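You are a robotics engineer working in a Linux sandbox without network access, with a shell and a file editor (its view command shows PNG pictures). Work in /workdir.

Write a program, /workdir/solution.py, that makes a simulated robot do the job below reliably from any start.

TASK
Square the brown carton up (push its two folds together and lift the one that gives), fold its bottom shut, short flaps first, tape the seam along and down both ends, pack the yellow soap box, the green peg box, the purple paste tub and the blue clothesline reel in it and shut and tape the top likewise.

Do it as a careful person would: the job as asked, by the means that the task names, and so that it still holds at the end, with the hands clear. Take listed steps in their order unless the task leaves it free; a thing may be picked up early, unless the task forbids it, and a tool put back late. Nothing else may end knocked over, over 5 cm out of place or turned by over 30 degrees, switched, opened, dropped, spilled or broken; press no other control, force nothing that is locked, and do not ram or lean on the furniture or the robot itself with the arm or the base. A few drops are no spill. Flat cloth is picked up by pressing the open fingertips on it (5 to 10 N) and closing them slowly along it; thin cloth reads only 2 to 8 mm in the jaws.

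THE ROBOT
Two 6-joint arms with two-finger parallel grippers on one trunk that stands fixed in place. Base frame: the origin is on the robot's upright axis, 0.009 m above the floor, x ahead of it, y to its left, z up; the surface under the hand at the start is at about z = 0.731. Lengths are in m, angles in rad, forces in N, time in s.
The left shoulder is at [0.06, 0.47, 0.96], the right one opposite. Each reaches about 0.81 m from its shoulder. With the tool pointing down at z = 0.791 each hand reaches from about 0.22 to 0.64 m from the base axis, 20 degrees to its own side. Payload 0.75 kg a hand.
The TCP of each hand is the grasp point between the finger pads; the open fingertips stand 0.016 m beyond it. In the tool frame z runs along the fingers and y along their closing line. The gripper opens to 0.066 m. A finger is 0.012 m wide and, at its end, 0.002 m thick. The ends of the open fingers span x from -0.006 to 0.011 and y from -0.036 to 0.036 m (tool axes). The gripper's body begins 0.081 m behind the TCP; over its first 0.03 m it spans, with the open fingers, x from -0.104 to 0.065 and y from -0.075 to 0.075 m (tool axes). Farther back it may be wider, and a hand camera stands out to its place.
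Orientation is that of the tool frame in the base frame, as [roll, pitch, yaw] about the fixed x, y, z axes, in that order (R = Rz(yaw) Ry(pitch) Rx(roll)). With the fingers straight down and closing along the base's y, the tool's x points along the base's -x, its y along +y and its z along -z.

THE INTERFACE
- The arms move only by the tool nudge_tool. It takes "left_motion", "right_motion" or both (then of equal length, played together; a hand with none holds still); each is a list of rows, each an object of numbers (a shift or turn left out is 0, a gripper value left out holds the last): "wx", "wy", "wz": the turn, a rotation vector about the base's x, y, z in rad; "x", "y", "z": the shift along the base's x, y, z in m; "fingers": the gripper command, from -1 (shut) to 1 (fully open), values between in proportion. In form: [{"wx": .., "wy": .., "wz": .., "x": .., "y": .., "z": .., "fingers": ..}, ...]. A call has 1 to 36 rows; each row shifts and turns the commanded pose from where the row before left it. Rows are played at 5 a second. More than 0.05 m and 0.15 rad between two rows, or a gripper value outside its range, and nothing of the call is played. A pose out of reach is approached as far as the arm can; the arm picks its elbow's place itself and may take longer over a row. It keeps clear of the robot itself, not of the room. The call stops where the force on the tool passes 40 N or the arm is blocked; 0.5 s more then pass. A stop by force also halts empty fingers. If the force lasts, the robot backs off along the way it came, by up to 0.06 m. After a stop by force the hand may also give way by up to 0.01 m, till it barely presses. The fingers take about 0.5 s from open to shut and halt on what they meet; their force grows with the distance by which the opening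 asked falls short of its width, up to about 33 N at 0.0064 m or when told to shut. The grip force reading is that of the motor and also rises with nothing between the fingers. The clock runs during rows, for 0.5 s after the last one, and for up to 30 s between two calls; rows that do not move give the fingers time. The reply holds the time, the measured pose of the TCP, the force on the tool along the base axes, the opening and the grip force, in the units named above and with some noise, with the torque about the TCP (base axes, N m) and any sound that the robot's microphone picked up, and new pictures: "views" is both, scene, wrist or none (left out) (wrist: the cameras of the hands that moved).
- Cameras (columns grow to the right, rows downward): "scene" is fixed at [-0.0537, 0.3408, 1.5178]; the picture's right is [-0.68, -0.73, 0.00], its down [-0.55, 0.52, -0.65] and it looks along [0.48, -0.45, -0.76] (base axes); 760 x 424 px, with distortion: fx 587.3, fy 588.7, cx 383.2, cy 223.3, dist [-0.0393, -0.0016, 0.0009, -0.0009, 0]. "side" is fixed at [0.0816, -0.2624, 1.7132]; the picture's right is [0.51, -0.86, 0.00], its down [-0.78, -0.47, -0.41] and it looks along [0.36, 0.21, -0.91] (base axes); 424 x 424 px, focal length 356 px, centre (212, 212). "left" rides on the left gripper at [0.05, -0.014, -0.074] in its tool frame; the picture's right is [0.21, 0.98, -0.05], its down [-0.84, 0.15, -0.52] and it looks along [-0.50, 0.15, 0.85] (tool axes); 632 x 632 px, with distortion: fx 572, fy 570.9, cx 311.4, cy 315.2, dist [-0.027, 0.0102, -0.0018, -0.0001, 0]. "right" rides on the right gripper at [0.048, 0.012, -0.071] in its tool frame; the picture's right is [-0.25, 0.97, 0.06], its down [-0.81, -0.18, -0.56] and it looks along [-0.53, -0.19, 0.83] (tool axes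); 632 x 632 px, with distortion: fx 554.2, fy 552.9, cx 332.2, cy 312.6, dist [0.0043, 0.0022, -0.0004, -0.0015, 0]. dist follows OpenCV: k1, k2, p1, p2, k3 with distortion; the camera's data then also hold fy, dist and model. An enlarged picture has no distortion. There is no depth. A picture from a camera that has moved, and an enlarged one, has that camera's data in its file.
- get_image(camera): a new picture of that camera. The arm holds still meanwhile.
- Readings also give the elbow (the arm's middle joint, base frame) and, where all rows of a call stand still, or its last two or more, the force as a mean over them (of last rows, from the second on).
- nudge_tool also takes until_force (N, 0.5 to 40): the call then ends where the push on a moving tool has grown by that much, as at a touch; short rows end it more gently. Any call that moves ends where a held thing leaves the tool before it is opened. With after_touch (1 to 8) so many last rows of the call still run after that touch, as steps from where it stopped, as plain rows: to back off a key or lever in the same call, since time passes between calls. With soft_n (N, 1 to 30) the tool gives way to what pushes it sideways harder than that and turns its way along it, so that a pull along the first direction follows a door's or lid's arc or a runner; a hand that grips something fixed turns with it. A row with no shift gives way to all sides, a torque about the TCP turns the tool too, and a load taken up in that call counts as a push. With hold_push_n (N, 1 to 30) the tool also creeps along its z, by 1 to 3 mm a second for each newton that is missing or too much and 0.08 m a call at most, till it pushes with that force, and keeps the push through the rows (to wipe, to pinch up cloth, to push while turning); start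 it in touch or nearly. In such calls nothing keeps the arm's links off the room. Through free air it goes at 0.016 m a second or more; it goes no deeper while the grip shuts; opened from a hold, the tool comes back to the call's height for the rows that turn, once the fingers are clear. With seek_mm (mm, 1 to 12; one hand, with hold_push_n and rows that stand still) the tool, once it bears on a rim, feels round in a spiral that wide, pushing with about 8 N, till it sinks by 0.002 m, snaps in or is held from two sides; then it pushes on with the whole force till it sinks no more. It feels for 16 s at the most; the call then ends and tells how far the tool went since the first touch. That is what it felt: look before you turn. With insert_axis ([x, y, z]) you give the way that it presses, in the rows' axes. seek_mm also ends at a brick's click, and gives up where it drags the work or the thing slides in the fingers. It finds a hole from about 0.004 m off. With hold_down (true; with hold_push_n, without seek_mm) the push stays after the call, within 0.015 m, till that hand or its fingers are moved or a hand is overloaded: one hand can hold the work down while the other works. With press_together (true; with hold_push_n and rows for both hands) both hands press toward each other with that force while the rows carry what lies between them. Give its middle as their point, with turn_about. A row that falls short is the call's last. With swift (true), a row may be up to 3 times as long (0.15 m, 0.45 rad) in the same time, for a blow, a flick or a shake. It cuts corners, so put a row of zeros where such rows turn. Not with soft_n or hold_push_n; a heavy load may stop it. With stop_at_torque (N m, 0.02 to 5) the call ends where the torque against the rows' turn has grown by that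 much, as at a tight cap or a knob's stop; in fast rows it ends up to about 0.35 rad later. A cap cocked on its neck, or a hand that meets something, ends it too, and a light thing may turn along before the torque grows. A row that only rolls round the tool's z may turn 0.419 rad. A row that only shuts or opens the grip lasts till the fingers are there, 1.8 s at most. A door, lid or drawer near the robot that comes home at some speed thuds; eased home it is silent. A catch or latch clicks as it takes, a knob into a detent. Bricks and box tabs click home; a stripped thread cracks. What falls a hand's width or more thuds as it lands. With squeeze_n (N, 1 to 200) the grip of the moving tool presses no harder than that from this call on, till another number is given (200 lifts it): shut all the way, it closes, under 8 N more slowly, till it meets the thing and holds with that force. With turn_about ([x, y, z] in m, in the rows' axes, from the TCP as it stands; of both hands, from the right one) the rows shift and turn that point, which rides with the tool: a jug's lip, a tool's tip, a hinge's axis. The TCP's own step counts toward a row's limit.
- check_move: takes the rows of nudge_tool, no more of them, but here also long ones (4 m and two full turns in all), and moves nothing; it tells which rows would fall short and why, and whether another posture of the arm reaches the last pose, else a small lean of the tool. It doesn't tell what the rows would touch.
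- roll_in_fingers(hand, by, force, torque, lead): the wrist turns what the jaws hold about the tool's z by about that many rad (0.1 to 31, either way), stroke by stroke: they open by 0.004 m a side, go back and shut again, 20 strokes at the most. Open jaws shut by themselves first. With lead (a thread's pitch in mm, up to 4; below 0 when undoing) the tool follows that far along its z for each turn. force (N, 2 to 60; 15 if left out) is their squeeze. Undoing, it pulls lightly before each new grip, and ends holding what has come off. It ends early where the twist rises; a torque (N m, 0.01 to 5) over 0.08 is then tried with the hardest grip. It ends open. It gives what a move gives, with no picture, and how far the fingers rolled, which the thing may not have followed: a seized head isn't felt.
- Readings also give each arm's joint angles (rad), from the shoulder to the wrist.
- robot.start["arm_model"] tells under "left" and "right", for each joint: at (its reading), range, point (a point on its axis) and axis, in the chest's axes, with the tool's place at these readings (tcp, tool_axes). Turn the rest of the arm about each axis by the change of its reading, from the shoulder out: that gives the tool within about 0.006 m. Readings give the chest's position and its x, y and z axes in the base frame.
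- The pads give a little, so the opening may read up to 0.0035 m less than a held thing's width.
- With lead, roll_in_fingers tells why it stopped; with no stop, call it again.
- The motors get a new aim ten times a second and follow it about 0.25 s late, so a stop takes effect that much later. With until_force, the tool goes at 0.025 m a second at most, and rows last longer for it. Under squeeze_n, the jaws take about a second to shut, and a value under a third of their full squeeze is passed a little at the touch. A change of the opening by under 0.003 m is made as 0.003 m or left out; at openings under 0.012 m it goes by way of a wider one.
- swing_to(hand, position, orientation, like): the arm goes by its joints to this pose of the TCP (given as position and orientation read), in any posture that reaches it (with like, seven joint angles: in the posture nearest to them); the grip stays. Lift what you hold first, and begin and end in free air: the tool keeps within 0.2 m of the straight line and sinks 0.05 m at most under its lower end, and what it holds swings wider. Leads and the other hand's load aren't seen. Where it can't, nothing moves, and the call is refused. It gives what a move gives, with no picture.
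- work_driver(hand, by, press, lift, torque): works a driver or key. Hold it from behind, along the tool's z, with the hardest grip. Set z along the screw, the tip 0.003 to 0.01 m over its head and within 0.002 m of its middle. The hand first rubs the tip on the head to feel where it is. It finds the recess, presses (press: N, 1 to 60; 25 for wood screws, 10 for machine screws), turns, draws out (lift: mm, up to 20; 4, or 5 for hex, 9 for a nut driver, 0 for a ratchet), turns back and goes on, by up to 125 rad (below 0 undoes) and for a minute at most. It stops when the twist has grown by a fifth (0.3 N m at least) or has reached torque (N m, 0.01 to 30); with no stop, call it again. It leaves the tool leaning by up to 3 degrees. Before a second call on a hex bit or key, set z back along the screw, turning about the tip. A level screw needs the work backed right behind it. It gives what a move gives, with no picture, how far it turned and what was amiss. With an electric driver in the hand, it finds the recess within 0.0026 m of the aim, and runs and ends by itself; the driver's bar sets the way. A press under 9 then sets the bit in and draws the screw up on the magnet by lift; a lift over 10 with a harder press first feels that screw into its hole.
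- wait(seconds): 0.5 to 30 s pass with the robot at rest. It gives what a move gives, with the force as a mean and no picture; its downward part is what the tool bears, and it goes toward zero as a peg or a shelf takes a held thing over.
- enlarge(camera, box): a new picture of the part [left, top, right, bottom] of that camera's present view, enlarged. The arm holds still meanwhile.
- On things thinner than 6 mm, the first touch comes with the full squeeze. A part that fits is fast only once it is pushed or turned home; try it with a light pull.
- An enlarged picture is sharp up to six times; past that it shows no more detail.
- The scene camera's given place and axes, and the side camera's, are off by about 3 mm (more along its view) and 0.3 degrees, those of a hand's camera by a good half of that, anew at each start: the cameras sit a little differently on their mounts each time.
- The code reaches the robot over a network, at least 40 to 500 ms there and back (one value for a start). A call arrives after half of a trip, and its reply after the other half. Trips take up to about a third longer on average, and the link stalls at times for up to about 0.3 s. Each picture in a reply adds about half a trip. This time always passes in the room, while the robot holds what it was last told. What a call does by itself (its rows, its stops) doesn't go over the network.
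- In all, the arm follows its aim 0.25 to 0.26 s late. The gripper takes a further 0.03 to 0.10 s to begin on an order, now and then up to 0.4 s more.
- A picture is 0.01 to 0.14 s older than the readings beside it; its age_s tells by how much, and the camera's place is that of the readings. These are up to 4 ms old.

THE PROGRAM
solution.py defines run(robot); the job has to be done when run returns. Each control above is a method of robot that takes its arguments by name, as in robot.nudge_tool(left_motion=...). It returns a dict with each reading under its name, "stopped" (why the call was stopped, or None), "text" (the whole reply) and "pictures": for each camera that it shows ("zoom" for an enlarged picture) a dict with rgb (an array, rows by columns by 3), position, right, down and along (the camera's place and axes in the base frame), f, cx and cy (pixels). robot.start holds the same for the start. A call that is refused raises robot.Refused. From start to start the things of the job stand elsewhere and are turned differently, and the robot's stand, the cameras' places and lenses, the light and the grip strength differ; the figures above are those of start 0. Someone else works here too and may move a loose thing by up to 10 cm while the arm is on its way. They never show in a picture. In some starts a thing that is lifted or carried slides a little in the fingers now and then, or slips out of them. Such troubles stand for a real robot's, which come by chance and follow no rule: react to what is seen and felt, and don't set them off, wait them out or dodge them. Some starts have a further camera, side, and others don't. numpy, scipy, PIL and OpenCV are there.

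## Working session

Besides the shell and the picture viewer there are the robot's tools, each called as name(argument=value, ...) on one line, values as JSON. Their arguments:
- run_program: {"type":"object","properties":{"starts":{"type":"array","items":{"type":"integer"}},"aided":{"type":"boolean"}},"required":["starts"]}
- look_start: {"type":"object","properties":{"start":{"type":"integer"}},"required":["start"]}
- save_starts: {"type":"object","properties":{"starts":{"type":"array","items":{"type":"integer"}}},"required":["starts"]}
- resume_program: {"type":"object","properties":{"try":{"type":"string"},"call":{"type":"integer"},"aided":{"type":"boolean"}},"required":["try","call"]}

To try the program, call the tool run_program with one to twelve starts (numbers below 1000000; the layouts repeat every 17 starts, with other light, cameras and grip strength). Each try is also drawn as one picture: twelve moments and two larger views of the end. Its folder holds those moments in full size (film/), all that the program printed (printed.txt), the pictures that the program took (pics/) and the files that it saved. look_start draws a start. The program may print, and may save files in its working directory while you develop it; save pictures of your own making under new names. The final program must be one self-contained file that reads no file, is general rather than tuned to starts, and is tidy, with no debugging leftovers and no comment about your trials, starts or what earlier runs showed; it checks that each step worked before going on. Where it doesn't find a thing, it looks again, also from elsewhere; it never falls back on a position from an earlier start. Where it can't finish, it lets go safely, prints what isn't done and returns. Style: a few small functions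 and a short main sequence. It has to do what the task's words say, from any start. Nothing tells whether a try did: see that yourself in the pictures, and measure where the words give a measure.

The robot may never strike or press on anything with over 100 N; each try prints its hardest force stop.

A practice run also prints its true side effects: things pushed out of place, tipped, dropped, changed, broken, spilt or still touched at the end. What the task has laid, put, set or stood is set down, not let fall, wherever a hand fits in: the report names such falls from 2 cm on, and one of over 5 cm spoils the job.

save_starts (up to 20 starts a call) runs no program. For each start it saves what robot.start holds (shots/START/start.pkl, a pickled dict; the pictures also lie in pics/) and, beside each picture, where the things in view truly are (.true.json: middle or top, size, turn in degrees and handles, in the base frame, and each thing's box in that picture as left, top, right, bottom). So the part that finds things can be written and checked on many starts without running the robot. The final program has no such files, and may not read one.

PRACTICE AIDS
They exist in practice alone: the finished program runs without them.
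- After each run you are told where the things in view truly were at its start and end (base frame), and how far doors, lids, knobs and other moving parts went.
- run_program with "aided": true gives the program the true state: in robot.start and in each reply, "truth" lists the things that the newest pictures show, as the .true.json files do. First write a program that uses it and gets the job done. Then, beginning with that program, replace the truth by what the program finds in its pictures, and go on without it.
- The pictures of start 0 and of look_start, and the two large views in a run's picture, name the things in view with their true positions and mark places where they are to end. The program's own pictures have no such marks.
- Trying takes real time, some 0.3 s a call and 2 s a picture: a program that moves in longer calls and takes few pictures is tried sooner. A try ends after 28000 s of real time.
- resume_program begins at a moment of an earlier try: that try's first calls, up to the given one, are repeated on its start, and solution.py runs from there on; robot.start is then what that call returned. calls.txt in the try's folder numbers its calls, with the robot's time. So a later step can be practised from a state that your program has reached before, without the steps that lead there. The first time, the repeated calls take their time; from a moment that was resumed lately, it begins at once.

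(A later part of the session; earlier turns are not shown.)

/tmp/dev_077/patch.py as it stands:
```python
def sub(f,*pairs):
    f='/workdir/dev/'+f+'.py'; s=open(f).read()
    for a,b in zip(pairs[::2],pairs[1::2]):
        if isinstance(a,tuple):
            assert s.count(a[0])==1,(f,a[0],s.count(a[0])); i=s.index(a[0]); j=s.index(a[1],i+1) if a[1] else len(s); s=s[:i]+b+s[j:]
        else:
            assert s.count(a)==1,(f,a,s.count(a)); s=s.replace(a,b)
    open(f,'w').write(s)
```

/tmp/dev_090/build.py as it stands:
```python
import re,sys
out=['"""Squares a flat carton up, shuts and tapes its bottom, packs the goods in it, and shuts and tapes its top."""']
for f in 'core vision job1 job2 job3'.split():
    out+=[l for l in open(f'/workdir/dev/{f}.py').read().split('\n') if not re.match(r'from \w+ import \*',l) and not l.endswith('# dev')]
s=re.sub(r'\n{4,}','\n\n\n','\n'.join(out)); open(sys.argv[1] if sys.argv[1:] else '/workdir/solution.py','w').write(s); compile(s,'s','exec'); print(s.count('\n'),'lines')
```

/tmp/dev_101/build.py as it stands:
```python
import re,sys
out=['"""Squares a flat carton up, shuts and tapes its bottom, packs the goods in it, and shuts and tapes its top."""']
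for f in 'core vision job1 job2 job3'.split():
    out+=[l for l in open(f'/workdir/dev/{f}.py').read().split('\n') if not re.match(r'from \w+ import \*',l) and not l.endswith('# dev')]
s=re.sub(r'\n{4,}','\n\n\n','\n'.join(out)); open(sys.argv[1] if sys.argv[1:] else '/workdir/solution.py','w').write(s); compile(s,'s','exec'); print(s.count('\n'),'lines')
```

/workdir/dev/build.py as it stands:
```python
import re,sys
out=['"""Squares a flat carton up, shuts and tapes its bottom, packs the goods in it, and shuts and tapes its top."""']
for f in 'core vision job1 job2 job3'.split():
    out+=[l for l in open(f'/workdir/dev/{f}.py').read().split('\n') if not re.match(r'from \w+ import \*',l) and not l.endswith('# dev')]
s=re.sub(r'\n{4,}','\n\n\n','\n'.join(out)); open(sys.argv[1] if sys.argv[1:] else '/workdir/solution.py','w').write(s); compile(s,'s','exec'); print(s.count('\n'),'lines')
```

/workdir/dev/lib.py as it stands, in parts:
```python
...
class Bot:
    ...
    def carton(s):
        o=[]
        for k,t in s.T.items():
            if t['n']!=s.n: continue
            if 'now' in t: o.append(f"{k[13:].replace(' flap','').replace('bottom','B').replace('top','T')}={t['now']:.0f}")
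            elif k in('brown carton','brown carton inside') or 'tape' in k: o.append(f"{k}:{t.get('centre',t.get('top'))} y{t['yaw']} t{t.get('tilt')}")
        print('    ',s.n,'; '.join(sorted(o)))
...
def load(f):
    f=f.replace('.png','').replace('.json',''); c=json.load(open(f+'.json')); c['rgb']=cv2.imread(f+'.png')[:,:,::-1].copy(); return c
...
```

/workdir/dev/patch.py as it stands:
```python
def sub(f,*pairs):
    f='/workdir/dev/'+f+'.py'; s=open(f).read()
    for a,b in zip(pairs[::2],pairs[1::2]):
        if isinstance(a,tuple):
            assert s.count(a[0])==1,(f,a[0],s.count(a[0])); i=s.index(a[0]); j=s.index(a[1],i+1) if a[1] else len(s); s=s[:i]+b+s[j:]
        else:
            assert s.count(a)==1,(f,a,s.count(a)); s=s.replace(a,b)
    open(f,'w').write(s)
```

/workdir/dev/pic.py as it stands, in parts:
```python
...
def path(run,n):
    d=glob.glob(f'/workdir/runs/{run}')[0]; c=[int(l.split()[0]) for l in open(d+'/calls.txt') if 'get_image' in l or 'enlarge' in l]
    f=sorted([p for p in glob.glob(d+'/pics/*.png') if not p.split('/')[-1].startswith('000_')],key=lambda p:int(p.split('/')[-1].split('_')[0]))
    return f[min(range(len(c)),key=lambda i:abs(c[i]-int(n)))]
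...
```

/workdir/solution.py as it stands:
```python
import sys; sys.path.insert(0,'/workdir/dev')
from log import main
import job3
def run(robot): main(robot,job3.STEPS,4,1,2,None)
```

```bash
cd /workdir && sed -n 1,38p runs/134_start115/log.txt | cut -c1-220; echo; sed -n 1,20p runs/134_start116/log.txt | cut -c1-220; sed -n 1,98p dev/job1.py; sed -n 138,153p dev/job1.py
```

```text
== 49 done: finding the things
   car(1 -1 -1) r(-0 0 -0) -88/-88 0/0 0/0 0/nan 0/-0q1.0 boa(3 -2 -0) -1 (-1 1 1)q1.0 lea(2 -4 1) -0 q0.9 gun(0 -3 1)(-3 -4 1)q0.9 soa(2 -2 -1) -1 (-1 -0 0)q0.9 peg(2 -3 -2) -0 (-1 1 0)q0.8 clo(3 -3 -1) -5 (-1 -1 -1)q1.
   place carton [ 307. -179.] 8 8.7 [2. 4. 1.]
   54 look carton q0.99 (295 -179)8 err (1 -1 -1) r(0 0 -0) -88/-88 0/0 0/0 0/0 0/nan
   67 look carton q0.99 (306 -173)6 err (1 -1 -0) r(0 0 -0) -88/-88 0/0 0/0 0/0 0/nan
   park right -10 square_up open_walls
   74 look carton q0.98 (306 -174)6 err (1 -2 -1) r(0 0 -0) -88/-88 0/0 0/0 0/0 0/nan
felt [-10.33] [-4.168] 3.0 0.8 -0.5    82 pushed (356 -177 750) y7 t(90 -0) -88 0 0 0 nan lag (-4 -5 -1) (3 2 2)
   86 16N (354 -171 750) y7 t(90 -0) -88 0 0 -0 nan lag (14 18 -4) (6 -22 -3)
   88 40 (354 -171 750) y7 t(90 -0) -88 0 0 -0 nan lag (12 19 -7) (10 -18 4)
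   92 90 (354 -171 750) y7 t(90 -0) -88 0 0 -0 nan lag (1 -0 -0) (13 -0 21)
   104 square carton q0.98 (305 -182)7 err (0 -5 3) r(0 0 -0) -88/-88 0/0 0/0 0/-0 0/nan
   place carton [ 305. -182.] 7 5.6 [1.2 3.8 0.6]
   109 look carton q0.99 (304 -178)7 err (-0 -1 1) r(0 0 -0) -88/-88 0/0 0/0 0/-0 0/nan
   113 look carton q0.99 (304 -178)7 err (0 -1 1) r(0 0 -0) -88/-88 0/0 0/0 0/-0 0/nan
felt [4.204] [-2.9] 1.1 0.5    120 pushed (357 -182 750) y8 t(90 -0) -88 0 0 0 nan lag (-4 0 -0) (5 -1 1)
   124 16N (357 -175 769) y9 t(84 -6) -88 0 0 -0 nan lag (-1 1 2) (4 -4 -1)
   126 40 (359 -167 801) y10 t(75 -15) -88 0 0 -0 nan lag (-2 0 2) (-0 18 4)
[127] stopped in row 8 (right hand): the arm was blocked
   130 90 (365 -171 757) y11 t(90 -0) -83 0 0 0 nan lag (1 -0 2) (17 -4 25)
   143 square carton q0.89 (318 -185)11 err (2 -5 -4) r(-0 0 -0) -88/-83 0/0 0/0 0/0 0/-0
   place carton [ 318. -185.] 11 7.1 [3.2 3.4 0.4]
   149 look carton q0.98 (318 -185)11 err (2 -5 -1) r(-0 1 0) -88/-83 0/0 0/0 0/0 0/-0
felt [4.929] [-1.6] 3.4 -0.4    156 pushed (367 -188 757) y10 t(90 0) -83 0 0 0 -0 lag (-3 -1 1) (5 0 1)
   160 16N (365 -180 776) y11 t(90 -0) -70 0 0 0 -0 lag (-1 3 2) (3 -10 -1)
   162 40 (361 -164 812) y10 t(89 1) -41 0 1 0 -0 lag (-3 6 -3) (13 -16 9)
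   166 90 (339 -88 833) y12 t(89 -1) -8 0 1 1 -0 lag (2 3 -0) (16 -2 21)
   178 square carton q0.92 (297 -117)11 err (1 -3 3) r(-0 -0 -0) -12/-13 0/0 0/1 0/nan 0/-0
== 178 done: squaring the carton up
   place carton [ 370. -230.] 25 5.0 [0.  0.1 0.  0.  0.  0.8 0.1 0.  2.4 0.1 0.4 0.1 0. ]
   184 look carton q0.92 (297 -117)11 err (1 -3 1) r(-0 0 -1) -12/-13 0/0 0/1 0/1 0/-0
   192 look carton q0.97 (371 -224)24 err (-0 -3 1) r(0 1 -1) -14/-14 -0/-2 0/1 0/0 0/-0
   197 look carton q0.97 (357 -236)24 err (0 -4 1) r(1 -0 -1) -14/-14 2/3 0/1 0/0 0/-0
   202 look carton q0.94 (350 -227)26 err (1 -4 1) r(1 0 -1) -11/-11 3/2 0/1 0/0 0/-0
   207 look carton q0.95 (348 -217)26 err (1 -4 2) r(1 0 -1) -5/-4 4/3 0/1 0/0 0/-0
   212 look carton q0.95 (343 -210)26 err (1 -3 1) r(1 0 -1) -1/-1 5/3 0/1 0/0 0/-0
   219 look carton q0.94 (342 -201)26 err (-0 -3 1) r(-0 0 -1) -5/-6 2/1 2/1 1/0 4/-0
== 219 done: standing it bottom up

== 50 done: finding the things
   car(-2 2 -0) r(-0 -0 -0) -88/-88 0/0 0/0 0/nan 0/-0q1.0 boa(1 2 0) -0 (-1 0 3)q0.8 lea?q0.9 gun(1 3 -0)(0 4 -0)q0.8 soa(0 2 -1) 3 (-1 -3 -1)q1.0 peg(0 2 -0) -1 (-0 -5 -2)q0.8 clo(-1 3 0) -10 (2 -0 -0)q0.9 pas(-2 2 0) 
   place carton [ 392. -183.] 13 1.8 [0.  1.1 0.8]
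   56 look carton q0.98 (392 -183)13 err (-2 2 -0) r(-0 -0 -0) -88/-88 0/0 0/0 0/nan 0/-0
felt [4.093] [-6.539] 3.3 1.2 -0.6 -0.5 -0.5    66 pushed (447 -185 754) y13 t(89 0) -88 0 0 nan -0 lag (-6 -3 -1) (1 1 1)
   70 16N (445 -180 774) y14 t(89 1) -75 -0 -0 nan -0 lag (-3 2 1) (1 -3 -0)
   72 40 (441 -165 805) y13 t(90 0) -51 -0 -0 0 -0 lag (-3 2 1) (3 0 5)
   76 90 (424 -96 837) y14 t(90 -0) 2 0 -0 nan -0 lag (-2 1 0) (5 -9 4)
   88 square carton q0.98 (379 -126)14 err (-1 1 -1) r(0 -0 0) 2/3 0/0 0/-0 0/nan 0/0
== 88 done: squaring the carton up
   place carton [ 370. -230.] 15 6.1 [0.  3.2 0.  0.  0.  0.1 0.1 0.  0.  0.1 1.7 0.1 0. ]
   94 look carton q0.97 (378 -126)13 err (-2 2 -1) r(0 0 -0) 2/3 0/0 0/-0 0/0 0/0
   102 look carton q0.98 (372 -230)15 err (-2 2 -0) r(1 -0 0) -0/-0 -2/-2 0/-0 0/0 0/0
   107 look carton q0.99 (356 -233)15 err (-2 1 0) r(1 -0 0) -1/-0 -0/0 0/-0 0/0 0/0
   114 look carton q0.98 (371 -229)15 err (-2 2 -0) r(-0 0 0) -1/-1 0/-1 1/-0 0/0 1/0
== 114 done: standing it bottom up
   118 look carton q0.96 (371 -229)15 err (-3 2 -0) r(-0 0 0) -1/-1 -0/-1 1/-0 1/0 1/0
   reach 3.8
   136 short (372 -231 884) y15 t(0 0) -1 -1 98 0 99 lag (3 1 1) (2 -5 2)
   144 look carton q0.93 (370 -229)15 err (-2 2 1) r(-0 0 -0) -0/-1 -0/-1 94/99 1/0 55/59
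from vision import *

# ---------------------------------------------------------------- surveying the table

def bed(carton):
    """The frame on the table amid the wall on which the carton lies; x points away from the robot."""
    return carton.T @ pose(rot(Z, carton.form[0]) @ vec(-.085, 0, -.0505) - .004 * X, rot(Y, 90))


def lying(carton, angle):
    """The pose and form of the lying carton if its walls are opened by the angle."""
    opened = Thing(carton.name, carton_shape, carton.T, np.r_[angle - 90, carton.form[1:]])
    return bed(carton) @ inv(bed(opened)) @ carton.T, opened.form


def survey(bench):
    """Finds the things of the job, and the errors of the arms and cameras."""
    first = list(bench.first.values())
    carton = Thing('carton', carton_shape, pose(SHELF_EDGE + (.17, -.2, -.088), rot(Y, -90)), (-88, 0, 0, 0, 0, 0))
    bench.discover(carton, first, .25, range(-48, 49, 8))
    F = bed(carton)
    bench.table = F[2, 3]
    board = Thing('board', board_shape, F @ pose((.08, .27, 0)), (.28, .183), [carton])
    leaflet = Thing('leaflet', leaflet_shape, F @ pose((.23, -.06, 0)), (), [carton, board])
    bench.discover(board, first, .15, range(-30, 31, 10))
    bench.discover(leaflet, first, .14, range(-24, 25, 6))
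    carton.rivals = [board]
    bench.find('right', carton, .1, range(-24, 25, 8))
    views = []
    for hand, (turn, roll, down, distance) in product(HANDS, ((35, 90, 55, .4), (0, 160, 45, .4), (-35, -90, 55, .4),
                                                              (0, -30, 65, .28), (20, 45, 50, .28), (0, 0, 45, .45))):
        bench.watch(hand, carton, turn, roll, down, distance)
        views.append(bench.view(hand))
    if bench.calibrate(views + [bench.view(camera, carton) for camera in bench.fixed]) < SURE:
        raise Failed('the cameras do not agree on the carton')
    F = bed(carton)
    bench.table = board.T[2, 3] = leaflet.T[2, 3] = F[2, 3]
    gun = Thing('gun', gun_shape, F @ pose((-.05, -.43, .029)))
    bench.find('right', gun, .2, range(-90, 91, 8))
    bench.find('left', board, .03, (-8, 0, 8), (.01, .01))
    views += [bench.view(camera) for camera in bench.first]
    leaflet.fit(views, ON_TABLE)
    bench.map_table(views)
    carton.rivals, gun.backdrop = [board, gun], [carton, board, leaflet]
    views = bench.views(board)
    for name, (shape, size) in GOODS.items():
        if bench.discover(Thing(name, shape, board.T @ pose(.012 * Z), size), views, .2, range(0, 180, 15)) < SURE:
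            bench.find('left', Thing(name, shape, board.T @ pose(.012 * Z), size), .25, range(0, 180, 15))


# ---------------------------------------------------------------- squaring the carton up

def blade(side, down, slant, roll):
    """Shut fingers as a blade along a fold, leaning away from it to the side and slanted toward the robot."""
    return aim(-90 * side, down) @ rot(X, -side * slant) @ rot(Z, roll)


def stop_strokes(F):
    """The left fingertips push the left fold along the table, and later make way for the rising wall."""
    def stroke(x, down, slant, roll, rise):
        way = [(vec(x, y, z + abs(slant) * 1e-4), down) for y, z in ((.131, .05), (.131, .018), (.131, .004), (.107, .004), (.114, .006))]
        way += [((x, .108, .006) + rot(X, -a) @ (0, -rise * part, .006), min(down, 138 - a)) for a, part in ((70, .5), (80, 1), (90, 1))]
        return [F @ tip_at(p, blade(1, lean, slant, roll)) for p, lean in way + [((x, .155, .07), 48), ((x, .29, .13), 48)]]
    return [(30 * rise + 450 * x * x + abs(slant) / 60 + (70 - down) / 32, stroke(x, down, slant, roll, rise))
            for x, down, slant, roll, rise in product((0, -.035, -.06), (70, 62, 54), (0, 15, -15, 30, 42), (-90, 90), (.01, .035))]


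def lift_strokes(F, angle):
    """The right fingertips feel the table, take the right fold and, lying in its groove, lead it up and over."""
    def stroke(x, down, slant, roll):
        def fold(a):
            return vec(x, -.132, .0095 if a else .0053 + (down - 60) * 1.2e-4) - .171 * rot(X, -max(a, angle)) @ Y
        way = [(vec(x, -.303, z), down) for z in (.05, .012, .004 + slant * 1e-4)]
        way += [(fold(0), down), (fold(14), down), (fold(14), 48)]
        way += [(fold(a), np.interp(a, (40, 90), (48, 70))) for a in range(20, 131, 10)]
        return [F @ tip_at(p, blade(-1, lean, slant, roll)) for p, lean in way]
    return [(abs(x) * 25 + slant / 8 + ((down - 60) / 14) ** 2, stroke(x, down, slant, roll))
            for x, down, slant, roll in product((0, -.03, .03), (60, 67, 74, 82), (0, 15, 30), (90, -90))]


def make_room(bench, carton):
    """Slides the flat carton under a fingertip to where both hands get at its folds."""
    def costs(_):
        yield max(bench.crowding(Thing('carton', carton_shape, *lying(carton, angle)), .012, .06) for angle in (2, 12, 30, 130))
        yield bench.rate('left', stop_strokes(bed(carton)), 0, ('carton', 'table'), .015)
        yield bench.rate('right', lift_strokes(bed(carton), 2), 0, ('carton', 'table'), .012)

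    F = bed(carton)
    places = [(10 * np.hypot(x, y) + abs(turn) / 20 + 1.5 * any((x, y, turn)),
               pose((x, y, 0)) @ F @ pose(R=rot(Z, turn)) @ inv(F) @ carton.T)
              for x, y, turn in product((0, -.012, .012, -.03, .03, -.06, .06), np.arange(-3, 4) * .02, (0, -9, 9, -18, 18))]
    goal, spots = bench.best_place(carton, places, costs), place(inv(carton.T) @ F, [(0, .04, .011), (0, -.21, .011)])
    for _ in range(4):
        offs = norm(place(goal - carton.T, spots), axis=1)
        if offs.max() < .009:
            return
        bench.drag('right', carton, spots[offs.argmax()], place(goal, spots[offs.argmax()]), 6)

def see_lying(bench, carton):
    """Sees where the lying carton is and how far it is open."""
    def fitted(angle):
        carton.T, carton.form = guesses[angle]
        spread = (.02, .02, .01, 0, 0, .1, 8 * (angle > 2))
        return bench.discover(carton, views, .12, (-8, 0, 8)) and carton.fit(views, spread), carton.T, carton.form

    guesses = {angle: lying(carton, angle) for angle in (2, 10, 35, 60, 90)}
    carton.T, carton.form = guesses[90]
    bench.watch('left', carton, -35, down=35)
    views = bench.views(carton, False)
    _, carton.T, carton.form = max(map(fitted, guesses), key=lambda seen: seen[0])
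    if carton.form[0] < -83:
        fitted(2)
    bench.show(carton, 'square')  # dev
```

```bash
cd /workdir && python3 - <<'E'
import glob,re
for f in sorted(glob.glob('runs/1[0123]*/log.txt')+glob.glob('runs/09*/log.txt')):
    s=re.findall(r'square carton.*r\([^)]*\) (-?\d+)/(-?\d+)',open(f).read())
    if s: print(f.split('/')[1].replace('_start','_'),' '.join('/'.join(x) for x in s),end=' | ')
E
```

```text
091_26 -27/-27 4/4 | 091_28 -88/-88 -88/-86 -88/-83 -82/-81 -81/-81 | 091_29 4/3 | 091_30 -88/-88 -88/-88 -88/-88 -88/-88 -88/-88 | 093_28 -1/-1 | 093_29 2/1 | 093_30 2/3 | 098_26 -1/-1 | 098_27 1/1 | 098_28 2/2 | 098_29 -88/-88 -88/-88 -88/-88 -88/-88 4/4 | 098_30 -88/-88 3/4 | 098_31 4/4 | 098_32 4/3 | 098_33 -0/1 | 115_35 5/4 | 115_36 3/3 | 115_37 1/1 | 115_38 1/1 | 115_39 5/2 | 115_40 4/4 | 115_41 4/4 | 115_42 4/4 | 115_43 -0/-1 | 115_44 -1/-1 | 117_1004 4/4 | 117_1005 4/3 | 117_1006 2/2 | 117_1011 -88/-88 4/4 | 117_45 0/0 | 117_46 -88/-88 4/4 | 117_47 -88/-88 -88/-88 -88/-88 5/4 | 117_48 5/4 | 117_49 -2/-3 | 117_50 4/3 | 117_51 2/1 | 117_55 3/3 | 122_1008 4/4 | 122_52 5/4 | 122_53 4/4 | 122_54 2/1 | 122_56 3/3 | 122_58 4/4 | 122_59 -88/-88 4/4 | 122_60 0/-0 | 122_61 -88/-88 4/4 | 122_62 -0/0 | 122_63 -88/-88 -88/-88 -88/-88 -88/-88 1/1 | 122_64 5/4 | 126_65 3/4 | 126_66 -1/-3 | 126_67 4/4 | 126_68 1/-0 | 126_72 2/2 | 126_74 4/4 | 126_77 2/2 | 126_78 0/-1 | 126_79 0/-0 | 126_80 0/-1 | 126_81 4/3 | 126_84 -1/-1 | 130_69 4/4 | 130_70 3/3 | 130_71 3/2 | 130_73 3/3 | 130_75 3/3 | 130_76 4/3 | 130_82 3/4 | 130_83 2/1 | 130_85 5/4 | 130_89 4/4 | 130_91 4/4 | 130_98 -88/-88 -88/-88 4/3 | 132_104 4/4 | 132_113 -3/17 | 134_114 -0/-1 | 134_115 -88/-88 -88/-83 -12/-13 | 134_116 2/3 | 134_117 2/1 | 134_118 1/0 | 134_121 4/3 | 134_122 1/0 | 134_123 3/2 | 134_124 4/4 |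 134_126 3/4 | 134_128 2/2 | 134_130 3/2 | 
```

```bash
cd /workdir && sed -n 1,24p runs/132_start113/log.txt | cut -c1-200; ls runs/132_start113/ | head -30
```

```text
== 50 done: finding the things
   car(-6 1 1) r(-0 -0 -0) -88/-88 0/0 0/0 0/0 0/-0q1.0 boa(-4 -1 1) -0 (-1 -1 -3)q0.9 lea?q0.8 gun(-2 2 1)(-1 -0 1)q0.9 soa(-4 -1 2) -1 (-1 -1 -2)q1.0 peg(-1 1 1) 2 (-2 -3 -2)q0.9 clo(-2 -1 2) 13 (2 
   place carton [ 321. -345.] -4 8.5 [0.  4.3 1.9]
   55 look carton q0.99 (339 -316)-13 err (-6 0 0) r(0 -0 -0) -88/-88 0/0 0/0 0/0 0/nan
   68 look carton q0.98 (318 -334)-9 err (-6 -0 0) r(0 -0 -0) -88/-88 0/0 0/0 0/0 0/nan
   73 look carton q0.99 (317 -334)-9 err (-6 -0 3) r(0 -0 -0) -88/-88 0/0 0/nan 0/0 0/-0
   86 look carton q0.99 (316 -345)-1 err (-6 -0 3) r(0 0 -0) -88/-88 0/0 0/nan 0/0 0/0
   91 look carton q0.99 (315 -344)-1 err (-6 -0 1) r(0 -0 -0) -88/-88 0/0 0/0 0/0 0/nan
   104 look carton q0.99 (324 -343)-4 err (-6 -0 1) r(0 -0 -0) -88/-88 0/0 0/0 0/0 0/nan
   112 look carton q0.99 (324 -343)-4 err (-6 -0 3) r(-1 1 -0) -88/-88 0/nan 0/0 0/0 0/0
felt [2.289] [-2.399] 2.1 0.9 -1.1 -1.1 -0.9 -0.7 -0.6 -0.6 -0.3    126 pushed (381 -364 744) y-1 t(89 1) -88 nan 0 0 0 lag (6 3 -2) (2 3 -2)
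   130 16N (374 -357 764) y2 t(85 -5) -87 nan 0 0 0 lag (7 5 -0) (4 -2 -1)
   132 40 (374 -340 795) y2 t(90 0) -50 0 0 0 0 lag (8 6 -0) (9 -3 4)
   136 90 (378 -270 827) y3 t(89 -0) 1 0 1 nan 0 lag (-2 -1 -1) (12 -8 2)
   150 square carton q0.35 (340 -337)-2 err (-2 -7 -17) r(18 -2 -1) -3/17 0/0 0/nan 0/0 0/0
== 150 done: squaring the carton up
   place carton [ 370. -270.] 15 9.5 [0.  0.6 0.  0.  0.  3.6 0.1 0.  1.  0.9 2.1 0.1 0. ]
   park left 13 stand_up approach
   162 look carton q0.90 (316 -374)-6 err (-4 3 -2) r(0 -0 -0) -3/1 0/-0 0/1 0/1 0/0
   166 look carton q0.77 (315 -372)-6 err (-5 6 -1) r(0 -0 -0) -3/1 0/-0 0/1 0/1 0/0
   174 look carton q0.95 (373 -268)14 err (-4 1 0) r(-1 1 -1) -0/-0 -1/-2 0/1 0/1 0/0
   179 look carton q0.97 (355 -276)15 err (-4 1 -0) r(-1 1 -1) -0/-1 1/1 0/1 0/1 0/0
   186 look carton q0.98 (370 -270)15 err (-5 -0 1) r(-0 -0 -1) -1/-2 0/-1 2/1 2/1 1/0
== 186 done: standing it bottom up
calls.txt
film
film.png
log.txt
look104.jpg
look112.jpg
look150.jpg
look162.jpg
look166.jpg
look174.jpg
look179.jpg
look186.jpg
look190.jpg
look217.jpg
look244.jpg
look266.jpg
look291.jpg
look311.jpg
look315.jpg
look322.jpg
look333.jpg
look342.jpg
look345.jpg
look358.jpg
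look362.jpg
look375.jpg
look379.jpg
look392.jpg
look395.jpg
look417.jpg
```

```bash
cd /workdir/dev && cat > p.py <<'E'
from patch import sub
sub('job1', "if abs(carton.form[0]) < 12:", "if carton.form[0] > -6:")
E
grep -q "form\[0\] > -6" job1.py || python3 p.py; grep -n "form\[0\] > -6" job1.py
python3 - <<'E'
import glob,pickle,sys
sys.path.insert(0,'/workdir/dev')
import log
for f in glob.glob('/workdir/runs/134_start115/st/*.pkl'):
    first,b=pickle.load(open(f,'rb'))
    print(first,b.n)
    if first==2: pickle.dump((b,),open('/tmp/dump/134_start115_178.pkl','wb'))
E
cd ..; dev/stub 4 3 0 "('134_start115_178',1)"
```

```text
162:        if carton.form[0] > -6:
3 219
1 49
2 178
```

resume_program(try="134_start115", call=178, aided=true)

```text
start 115: the program ran to its end; ended at 1037 s after 185 calls; force stops 0; side effects: parcel back bottom is still touched; parcel front bottom is still touched; picture: runs/136_start115/film.png
truly, at the start (base frame, m): brown carton middle [0.332, -0.087, 0.745], turned -82.0 degrees; yellow soap box middle [0.321, 0.119, 0.772], turned -57.0 degrees; brown carton inside top [0.287, -0.093, 0.831], turned -82.0 degrees; green peg box middle [0.42, 0.136, 0.774], turned 101.0 degrees; purple paste tub middle [0.482, 0.2, 0.775], turned 125.0 degrees; blue clothesline reel middle [0.491, 0.125, 0.774], turned 16.0 degrees; goods board middle [0.413, 0.154, 0.749], turned -78.0 degrees; brown carton left bottom flap middle [0.238, -0.065, 0.751], turned to 0.0 degrees (shut 90.0, open 0.0); brown carton front bottom flap middle [0.239, -0.1, 0.745], turned to 0.0 degrees (shut 90.0, open 0.0); brown carton left wall middle [0.327, -0.052, 0.751], turned to 2.0 degrees (shut 90.0, open 0.0); brown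 carton back bottom flap middle [0.263, -0.268, 0.754], turned to 0.0 degrees (shut 90.0, open 0.0); brown carton left top flap middle [0.416, -0.039, 0.751], turned to 0.0 degrees (shut 90.0, open 0.0); brown carton back wall middle [0.356, -0.255, 0.754], turned to 178.0 degrees (shut 90.0, open 0.0); brown carton front top flap middle [0.424, -0.073, 0.745], turned to 0.0 degrees (shut 90.0, open 0.0); brown carton back top flap middle [0.449, -0.241, 0.754], turned to 0.0 degrees (shut 90.0, open 0.0)
truly, at the end (base frame, m): brown carton middle [0.245, -0.26, 0.879], turned -68.0 degrees; yellow soap box middle [0.321, 0.12, 0.772], turned -58.0 degrees; brown carton inside top [0.325, -0.227, 0.924], turned -68.0 degrees; green peg box middle [0.42, 0.139, 0.774], turned 101.0 degrees; purple paste tub middle [0.482, 0.2, 0.775], turned 125.0 degrees; blue clothesline reel middle [0.491, 0.125, 0.774], turned 16.0 degrees; brown carton left bottom flap middle [0.295, -0.158, 0.926], turned to 90.0 degrees (shut 90.0, open 0.0); brown carton left wall middle [0.28, -0.117, 0.879], turned to 87.7 degrees (shut 90.0, open 0.0); brown carton front bottom flap middle [0.285, -0.244, 0.93], turned to 90.3 degrees (shut 90.0, open 0.0); brown carton right wall middle [0.373, -0.342, 0.879], turned to 87.7 degrees (shut 90.0, open 0.0); brown carton back bottom flap middle [0.368, -0.216, 0.93], turned to 90.3 degrees (shut 90.0, open 0.0); brown carton right bottom flap middle [0.358, -0.302, 0.925], turned to 91.8 degrees (shut 90.0, open 0.0); brown carton back wall middle [0.408, -0.2, 0.879], turned to 92.3 degrees (shut 90.0, open 0.0); brown carton left top flap middle [0.28, -0.118, 0.789], turned to 1.1 degrees (shut 90.0, open 0.0); brown carton front top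 flap middle [0.245, -0.26, 0.785], turned to 0.8 degrees (shut 90.0, open 0.0); brown carton back top flap middle [0.407, -0.2, 0.785], turned to 0.8 degrees (shut 90.0, open 0.0)
truly, parts that move: brown carton left bottom flap turns from 90 (shut) to 0 (open) degrees: 0 at the start, 0 to 101.9 on the way, 90 at the end; brown carton front bottom flap turns from 90 (shut) to 0 (open) degrees: 0 at the start, -0.5 to 90.3 on the way, 90.3 at the end; brown carton left wall turns from 90 (shut) to 0 (open) degrees: 2 at the start, 2 to 135 on the way, 87.7 at the end; brown carton back bottom flap turns from 90 (shut) to 0 (open) degrees: 0 at the start, -11.1 to 90.3 on the way, 90.3 at the end; brown carton left top flap turns from 90 (shut) to 0 (open) degrees: 0 at the start, 0 to 2.4 on the way, 1.1 at the end; brown carton back wall turns from 90 (shut) to 0 (open) degrees: 178 at the start, 45 to 178 on the way, 92.3 at the end; brown carton front top flap turns from 90 (shut) to 0 (open) degrees: 0 at the start, -1 to 1.5 on the way, 0.8 at the end; brown carton back top flap turns from 90 (shut) to 0 (open) degrees: 0 at the start, 0 to 3.8 on the way, 0.8 at the end
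```

```bash
cd /workdir && cut -c1-160 runs/136_start115/log.txt | head -24; echo; grep -n "!!" runs/134_start130/log.txt | cut -c1-200; dev/l 134_start130 640 760 | cut -c1-170
```

```text
   186 look carton q0.89 (297 -120)12 err (0 -3 2) r(-0 -0 0) -12/-16 0/0 0/1 0/1 0/-0
felt [5.433] [-1.671] 2.1 0.4    193 pushed (358 -155 833) y11 t(88 -2) 13 0 1 1 -0 lag (-2 2 1) (1 5 0)
   197 16N (357 -169 833) y11 t(88 -0) 7 0 1 2 -0 lag (-5 13 -4) (12 -26 -6)
   199 40 (358 -169 832) y11 t(89 -0) 7 0 1 1 -0 lag (-5 14 -10) (11 -26 -4)
   203 90 (357 -157 829) y11 t(90 0) 16 0 1 1 -0 lag (0 1 1) (7 -15 6)
   215 square carton q0.94 (314 -195)10 err (2 -2 4) r(-0 0 -0) 5/4 0/0 0/1 0/1 0/-0
== 215 done: squaring the carton up
   place carton [ 330. -230.] 20 4.8 [0.  1.7 0.  0.  0.  0.8 0.1 0.  0.3 0.1 0.8 0.1 0. ]
   222 look carton q0.92 (313 -196)10 err (1 -3 1) r(-0 0 -0) 5/4 0/0 0/1 0/1 0/-0
   230 look carton q0.95 (328 -223)19 err (0 -4 -0) r(1 1 -1) 1/-0 -1/-2 0/1 0/1 0/-0
   235 look carton q0.92 (316 -233)21 err (0 -4 -1) r(1 -0 -0) 1/-0 2/2 0/1 0/1 0/-0
   242 look carton q0.94 (323 -230)21 err (1 -3 -0) r(-0 0 -0) 0/-1 3/1 1/1 2/1 3/-0
== 242 done: standing it bottom up
   246 look carton q0.95 (323 -230)21 err (1 -3 -0) r(-0 0 -0) 0/-1 3/1 1/1 2/1 3/-0
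   reach 2.9
   264 short (323 -231 879) y21 t(0 -0) -2 -0 84 -0 97 lag (0 3 -17) (-0 -2 -0)
   272 look carton q0.82 (326 -233)21 err (3 -2 -1) r(-0 0 -0) -2/-2 2/-0 95/84 -1/-0 59/58
[287] stopped in row 1 (right hand): the held thing left the tool
   289 deep (325 -233 879) y21 t(0 0) -2 1 102 -0 154 lag (-2 -0 3) (-0 0 -0)
   298 look carton q0.98 (328 -235)21 err (3 -2 -3) r(-0 0 0) -2/-2 3/1 97/102 -0/-0 97/101
   320 look carton q0.94 (331 -233)21 err (2 -2 -2) r(-0 -0 -0) -1/-2 2/1 89/90 79/81 97/92
   345 look carton q0.96 (328 -232)23 err (1 -2 -3) r(-0 0 0) -2/-2 46/46 90/89 68/70 97/92
   seam lag [ 1.  3. -7.]
   363 look carton q0.90 (327 -231)23 err (1 -1 1) r(-0 0 0) -2/-2 90/90 90/90 91/90 97/92

40:!! 311 a thing has slipped out of the fingers ['tape_bottom:645', 'tape:530', 'go:50', 'go:448', 'travel:508', 'cover:503', 'play:54', 'play:325']
89:!! 560 a thing has slipped out of the fingers ['pack:184', 'put_in:166', 'hand_over:140', 'pack:184', 'put_in:167', 'pick:78', 'move:352', 'play:54', 'play:325']
106:!! 695 the soap box does not stay in its place ['pack:184', 'put_in:166', 'hand_over:142', 'pick:69', 'approach:473']
641 soap b q0.43 (506 34)114 err (-6 -6 8) -4 (3 -2 -2)
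659 soap b q0.53 (501 51)111 err (-11 11 8) -7 (6 -1 -4)
672 soap b q0.46 (501 51)111 err (-11 11 8) -7 (6 -1 -4)
690 soap b q0.48 (505 34)115 err (-7 -6 7) -3 (5 -3 -5)
!! 695 the soap box does not stay in its place ['pack:184', 'put_in:166', 'hand_over:142', 'pick:69', 'approach:473']
702 found 0.96 soap b q0.96 (509 37)117 err (-3 -3 3) -1 (2 -5 -4)
707 found 0.84 peg bo q0.70 (480 -59)92 err (-2 -3 1) 0 (-1 -3 -2)
712 found 0.95 clothe q0.87 (398 55)4 err (0 -2 2) -1 (3 -4 -4)
hard soap 0.6
717 found 0.97 soap b q0.85 (510 37)117 err (-2 -3 1) -1 (1 -4 -4)
722 found 0.84 peg bo q0.71 (480 -60)92 err (-2 -4 2) 0 (0 -4 -2)
727 found 0.95 clothe q0.86 (398 56)109 err (0 -1 2) 14 (3 -3 -3)
732 peg bo q0.93 (476 -58)92 err (-6 -2 3) 0 (1 -1 -3)
741 held(-20 2 28)a0 w52 peg bo q0.78 (478 -57)90 err (-2 -3 2) -1 (1 -1 -3)
745 carton q0.91 (369 -270)13 err (-5 -1 4) r(0 0 -1) 2/2 2/1 2/0 2/0 1/nan
749 held(-23 1 27)a1 w52 peg bo q0.64 (393 -198)103 err (-4 -1 2) 0 (1 -1 -3)
```

```bash
cd /workdir && sed -n 1,190p dev/job3.py
```

```text
from job2 import *

# ---------------------------------------------------------------- packing

SLOTS = {'soap box': (-.048, .066), 'peg box': (.042, .06), 'paste tub': (.042, -.022), 'clothesline reel': (-.048, -.016)}


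def grip_on(turn, tilt, pitch):
    """A grip across a good, in its frame: turned, tilted toward one finger and pitched about the closing line."""
    R = rot(Z, turn) @ rot(X, tilt) @ rot(Y, pitch) @ aim(0, 90)
    return tip_at(.008 * R[:, 2] * (1, 1, 0) + max(.015, .004 + .033 * abs(R[2, 1])) * Z, R)


def down_to(T, height=.07):
    return [pose(height * Z) @ T, T]


def turns_of(good):
    return range(0, 360, 180 if len(good.form) == 3 else 30)


def slot_of(bench, good):
    """Where a good is let go; it leans toward the middle, since only there the hand fits in."""
    x, y = SLOTS[good.name]
    return bench.things['carton'].T @ pose((x, y, -.085), rot(Y, -555 * x) @ rot(Z, 90))


def packing_grips(bench, good):
    """The grips, with their costs, with which the right hand best reaches into the carton; it takes a box toward one end."""
    def grip(turn, pitch):
        return pose(rot(Z, turn) @ X * max(good.form[0] / 2 - .03, 0)) @ grip_on(turn, 0, pitch)

    blocks = bench.room('carton', *GOODS) + list(bench.things['carton'].blocks(False))
    rated = [(abs(pitch) / 30 + bench.choose('right', [(0, down_to(slot_of(bench, good) @ grip(turn, pitch), .21))],
                                             blocks, good.form[-2] + .012, None, .008)[0], turn, pitch)
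             for turn, pitch in product((0, 180), (0, -8, 8, -15, 15, -22, 22))]
    return [(cost, grip(turn, pitch)) for (cost, _, pitch), turn in product(sorted(rated)[:4], turns_of(good))]


def ground(bench, T):
    """The height of the board, of the carton's bottom or of the table under T."""
    return bench.table + max(height * (block_distance(level(T, bench.table)[:3, 3], bench.things[name].blocks()) < .004)
                             for name, height in (('board', .012), ('carton', .009)))


def find_good(bench, good):
    """Looks for a good that may have fallen, also onto its side, with the nearer hand first."""
    def fitted(sizes):
        good.T, good.form = last, form[sizes]
        bench.discover(good, views, .3, range(0, 180, 15))
        good.T = level(good.T, ground(bench, good.T))
        return good.fit(views, ON_TABLE), good.T, good.form

    last, form = level(good.T, bench.table + .006), good.form
    faces = ([0, 1, 2], [0, 2, 1]) if 'box' in good.name else ([0, 1], [0, 1, 0])
    for (turn, down), hand in product(((0, 70), (35, 50)), HANDS[::1 if last[1, 3] > 0 else -1]):
        bench.watch(hand, good, turn, down=down)
        views = bench.views(good, False)
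        sure, good.T, good.form = max(map(fitted, faces), key=lambda seen: seen[0])
        bench.show(good, f'found {sure:.2f}')  # dev
        if sure > SURE:
            return
        good.T, good.form = last, form
    raise Failed(f'the {good.name} is not to be seen')


def pick(bench, hand, good, grips):
    """Takes a good with the best of the grips."""
    stroke = bench.approach(hand, good, lambda: [(cost, down_to(good.T @ grip)) for cost, grip in grips], .066)
    good.home, good.astray = level(good.T, ground(bench, good.T)), True
    low = good.home @ inv(good.T) @ stroke[1]
    if not bench.follow({hand: [pose(.03 * Z) @ low, low, low]}, 2, .05) or norm(bench.lag(hand)) > .012:
        raise Failed(f'the fingers do not get round the {good.name}')
    bench.grip({hand: 0}, squeeze_n=10)
    if abs(bench.width(hand) - good.form[-2]) > .01:
        raise Failed(f'the {good.name} is not between the fingers')
    bench.carry(hand, good, .1)
    bench.move({hand: stroke[:1]}, .08, push={hand: NONE})
    bench.check_grip(good)


def set_down(bench, good, T, height, turns=(0,)):
    """Lowers the held good from a height to the pose T and lets go."""
    hand, blocks = good.hand, bench.room('carton', *GOODS) + list(bench.things['carton'].blocks(False))
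    strokes = [(0, down_to(T @ pose(R=rot(Z, turn)) @ good.grip, height)) for turn in turns]
    stroke = bench.choose(hand, strokes, blocks, bench.width(hand), None, .008)[1]
    if stroke is None:
        raise Failed(f'the {hand} hand cannot set the {good.name} down')
    goal = bench.go(hand, [(0, stroke)], enough=-1)[1] @ inv(good.grip)
    low = goal @ bench.check_grip(good)
    bench.follow({hand: [pose(z * Z) @ low for z in np.linspace(height, 0, int(height / .05) + 2)] + [low]}, 2, .08)
    bench.press({hand: NONE})
    bench.release(good, bench.width(hand) + .012, T[2, 3])
    bench.move({hand: [low @ pose(-.025 * Z), pose(height * Z) @ low @ pose(-.01 * Z)]}, .08)


def fetching_grips(good):
    return [(abs(tilt) / 6 + abs(pitch) / 30, grip_on(turn, tilt, pitch))
            for turn, tilt, pitch in product(turns_of(good), (0, 12, -12, 22, -22), range(-45, 46, 15))]


def grip_cost(bench, hand, good, grips, T):
    """The cost of the best of the grips if the good stands at T."""
    return bench.rate(hand, [(cost, down_to(T @ grip)) for cost, grip in grips], .066, (good.name,), .003)


def is_handy(bench, good):
    grips = packing_grips(bench, good)
    return grip_cost(bench, 'right', good, grips, good.T) < grips[0][0] + 1.5


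def relay(bench, good, limit):
    """A free spot where the right hand can take a good, and the left hand's grip to bring it there."""
    def costs(T):
        raised = T[2, 3] > bench.table
        yield 8 * bench.crowding(good, .008, but=('board',) * int(raised))
        yield 2000 * raised * max(block_distance(good.corners()[::2] - .004 * Z, board).max(), 0)
        yield grip_cost(bench, 'right', good, right_grips, T) - right_grips[0][0]
        yield grip_cost(bench, 'left', good, left_grips, T) - left_grips[0][0]

    def rated(grips, T):
        return sorted([(grip_cost(bench, 'left', good, [grip], T), grip[1]) for grip in grips], key=lambda g: g[0])

    board = list(bench.things['board'].blocks())
    left_grips, right_grips = rated(fetching_grips(good), good.T)[:8], packing_grips(bench, good)
    spot = bench.best_place(good, [(3 * np.hypot(x - .35, y), pose((x, y, bench.table + z), rot(Z, yaw))) for x, y, z, yaw in product(
        np.arange(.28, .5, .02), np.arange(-.08, .13, .02), (0, .012), range(0, 360, 30))], costs, limit)
    return spot, rated(left_grips, spot)[:1]


def hand_over(bench, good):
    """The left hand sets a good down for the right one. Only goods that leave no room for this are packed out of turn."""
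    others = [other for other in map(bench.things.get, GOODS)
              if other is not good and not is_packed(bench, other) and is_handy(bench, other)]
    try:
        spot, grips = relay(bench, good, 6 if others else np.inf)
    except Failed:
        if not others:
            raise
        pack(others[0].name, bench)
        return hand_over(bench, good)
    pick(bench, 'left', good, grips)
    set_down(bench, good, spot, .07)
    bench.watch('left', bench.things['carton'], 20, down=45, distance=.55)


def draw_near(bench, good):
    """Slides a good that is hard to take toward the left arm, after setting aside what is in its way."""
    def hard():
        print('   hard', good.name[:4], round(grip_cost(bench, 'left', good, fetching_grips(good), good.T), 1))  # dev
        return grip_cost(bench, 'left', good, fetching_grips(good), good.T) > 4

    for _ in range(3):
        middle, way = place(good.T, .018 * Z), .048 * unit((bench.arms['left'].shoulder - good.T[:3, 3]) * (1, 1, 0))
        for other in map(bench.things.get, GOODS):
            if other is not good and block_distance(middle + way, other.blocks()) < .04 and hard():
                hand_over(bench, other)
        if not hard():
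            return
        bench.drag('left', good, place(inv(good.T), middle - way), middle + .2 * way, 0)


def put_in(bench, good):
    if not is_handy(bench, good):
        draw_near(bench, good)
        hand_over(bench, good)
    pick(bench, 'right', good, packing_grips(bench, good))
    see_carton(bench)
    set_down(bench, good, slot_of(bench, good), .21, turns_of(good))
    good.T = level(good.T, bench.table + .009)
    bench.watch('right', good, down=80, distance=.38)
    bench.look(good, spread=(.02, .02, .003, .05, .05, .1))
    bench.inside()  # dev


def pack(name, bench):
    """A good counts as astray from when it is first touched till it is seen in the carton."""
    for good in map(bench.things.get, GOODS):
        if good.astray:
            find_good(bench, good)
    good = bench.things[name]
    if not is_packed(bench, good):
        good.astray = True
        put_in(bench, good)
    if not is_packed(bench, good):
        raise Failed(f'the {name} is not in the carton')
    good.astray = False


# ---------------------------------------------------------------- the job
```

```bash
cd /workdir && python3 dev/build.py && cp solution.py sol_137.py && wc solution.py && python3 -c "import ast;ast.parse(open('solution.py').read())" && grep -n "print(\|open(\|# dev" solution.py
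```

```text
2225 lines
  2225  14077 111549 solution.py
2224:            print(f'Stopped because {trouble}. Not done:', '; '.join(words for words, _ in STEPS[i:]))
```

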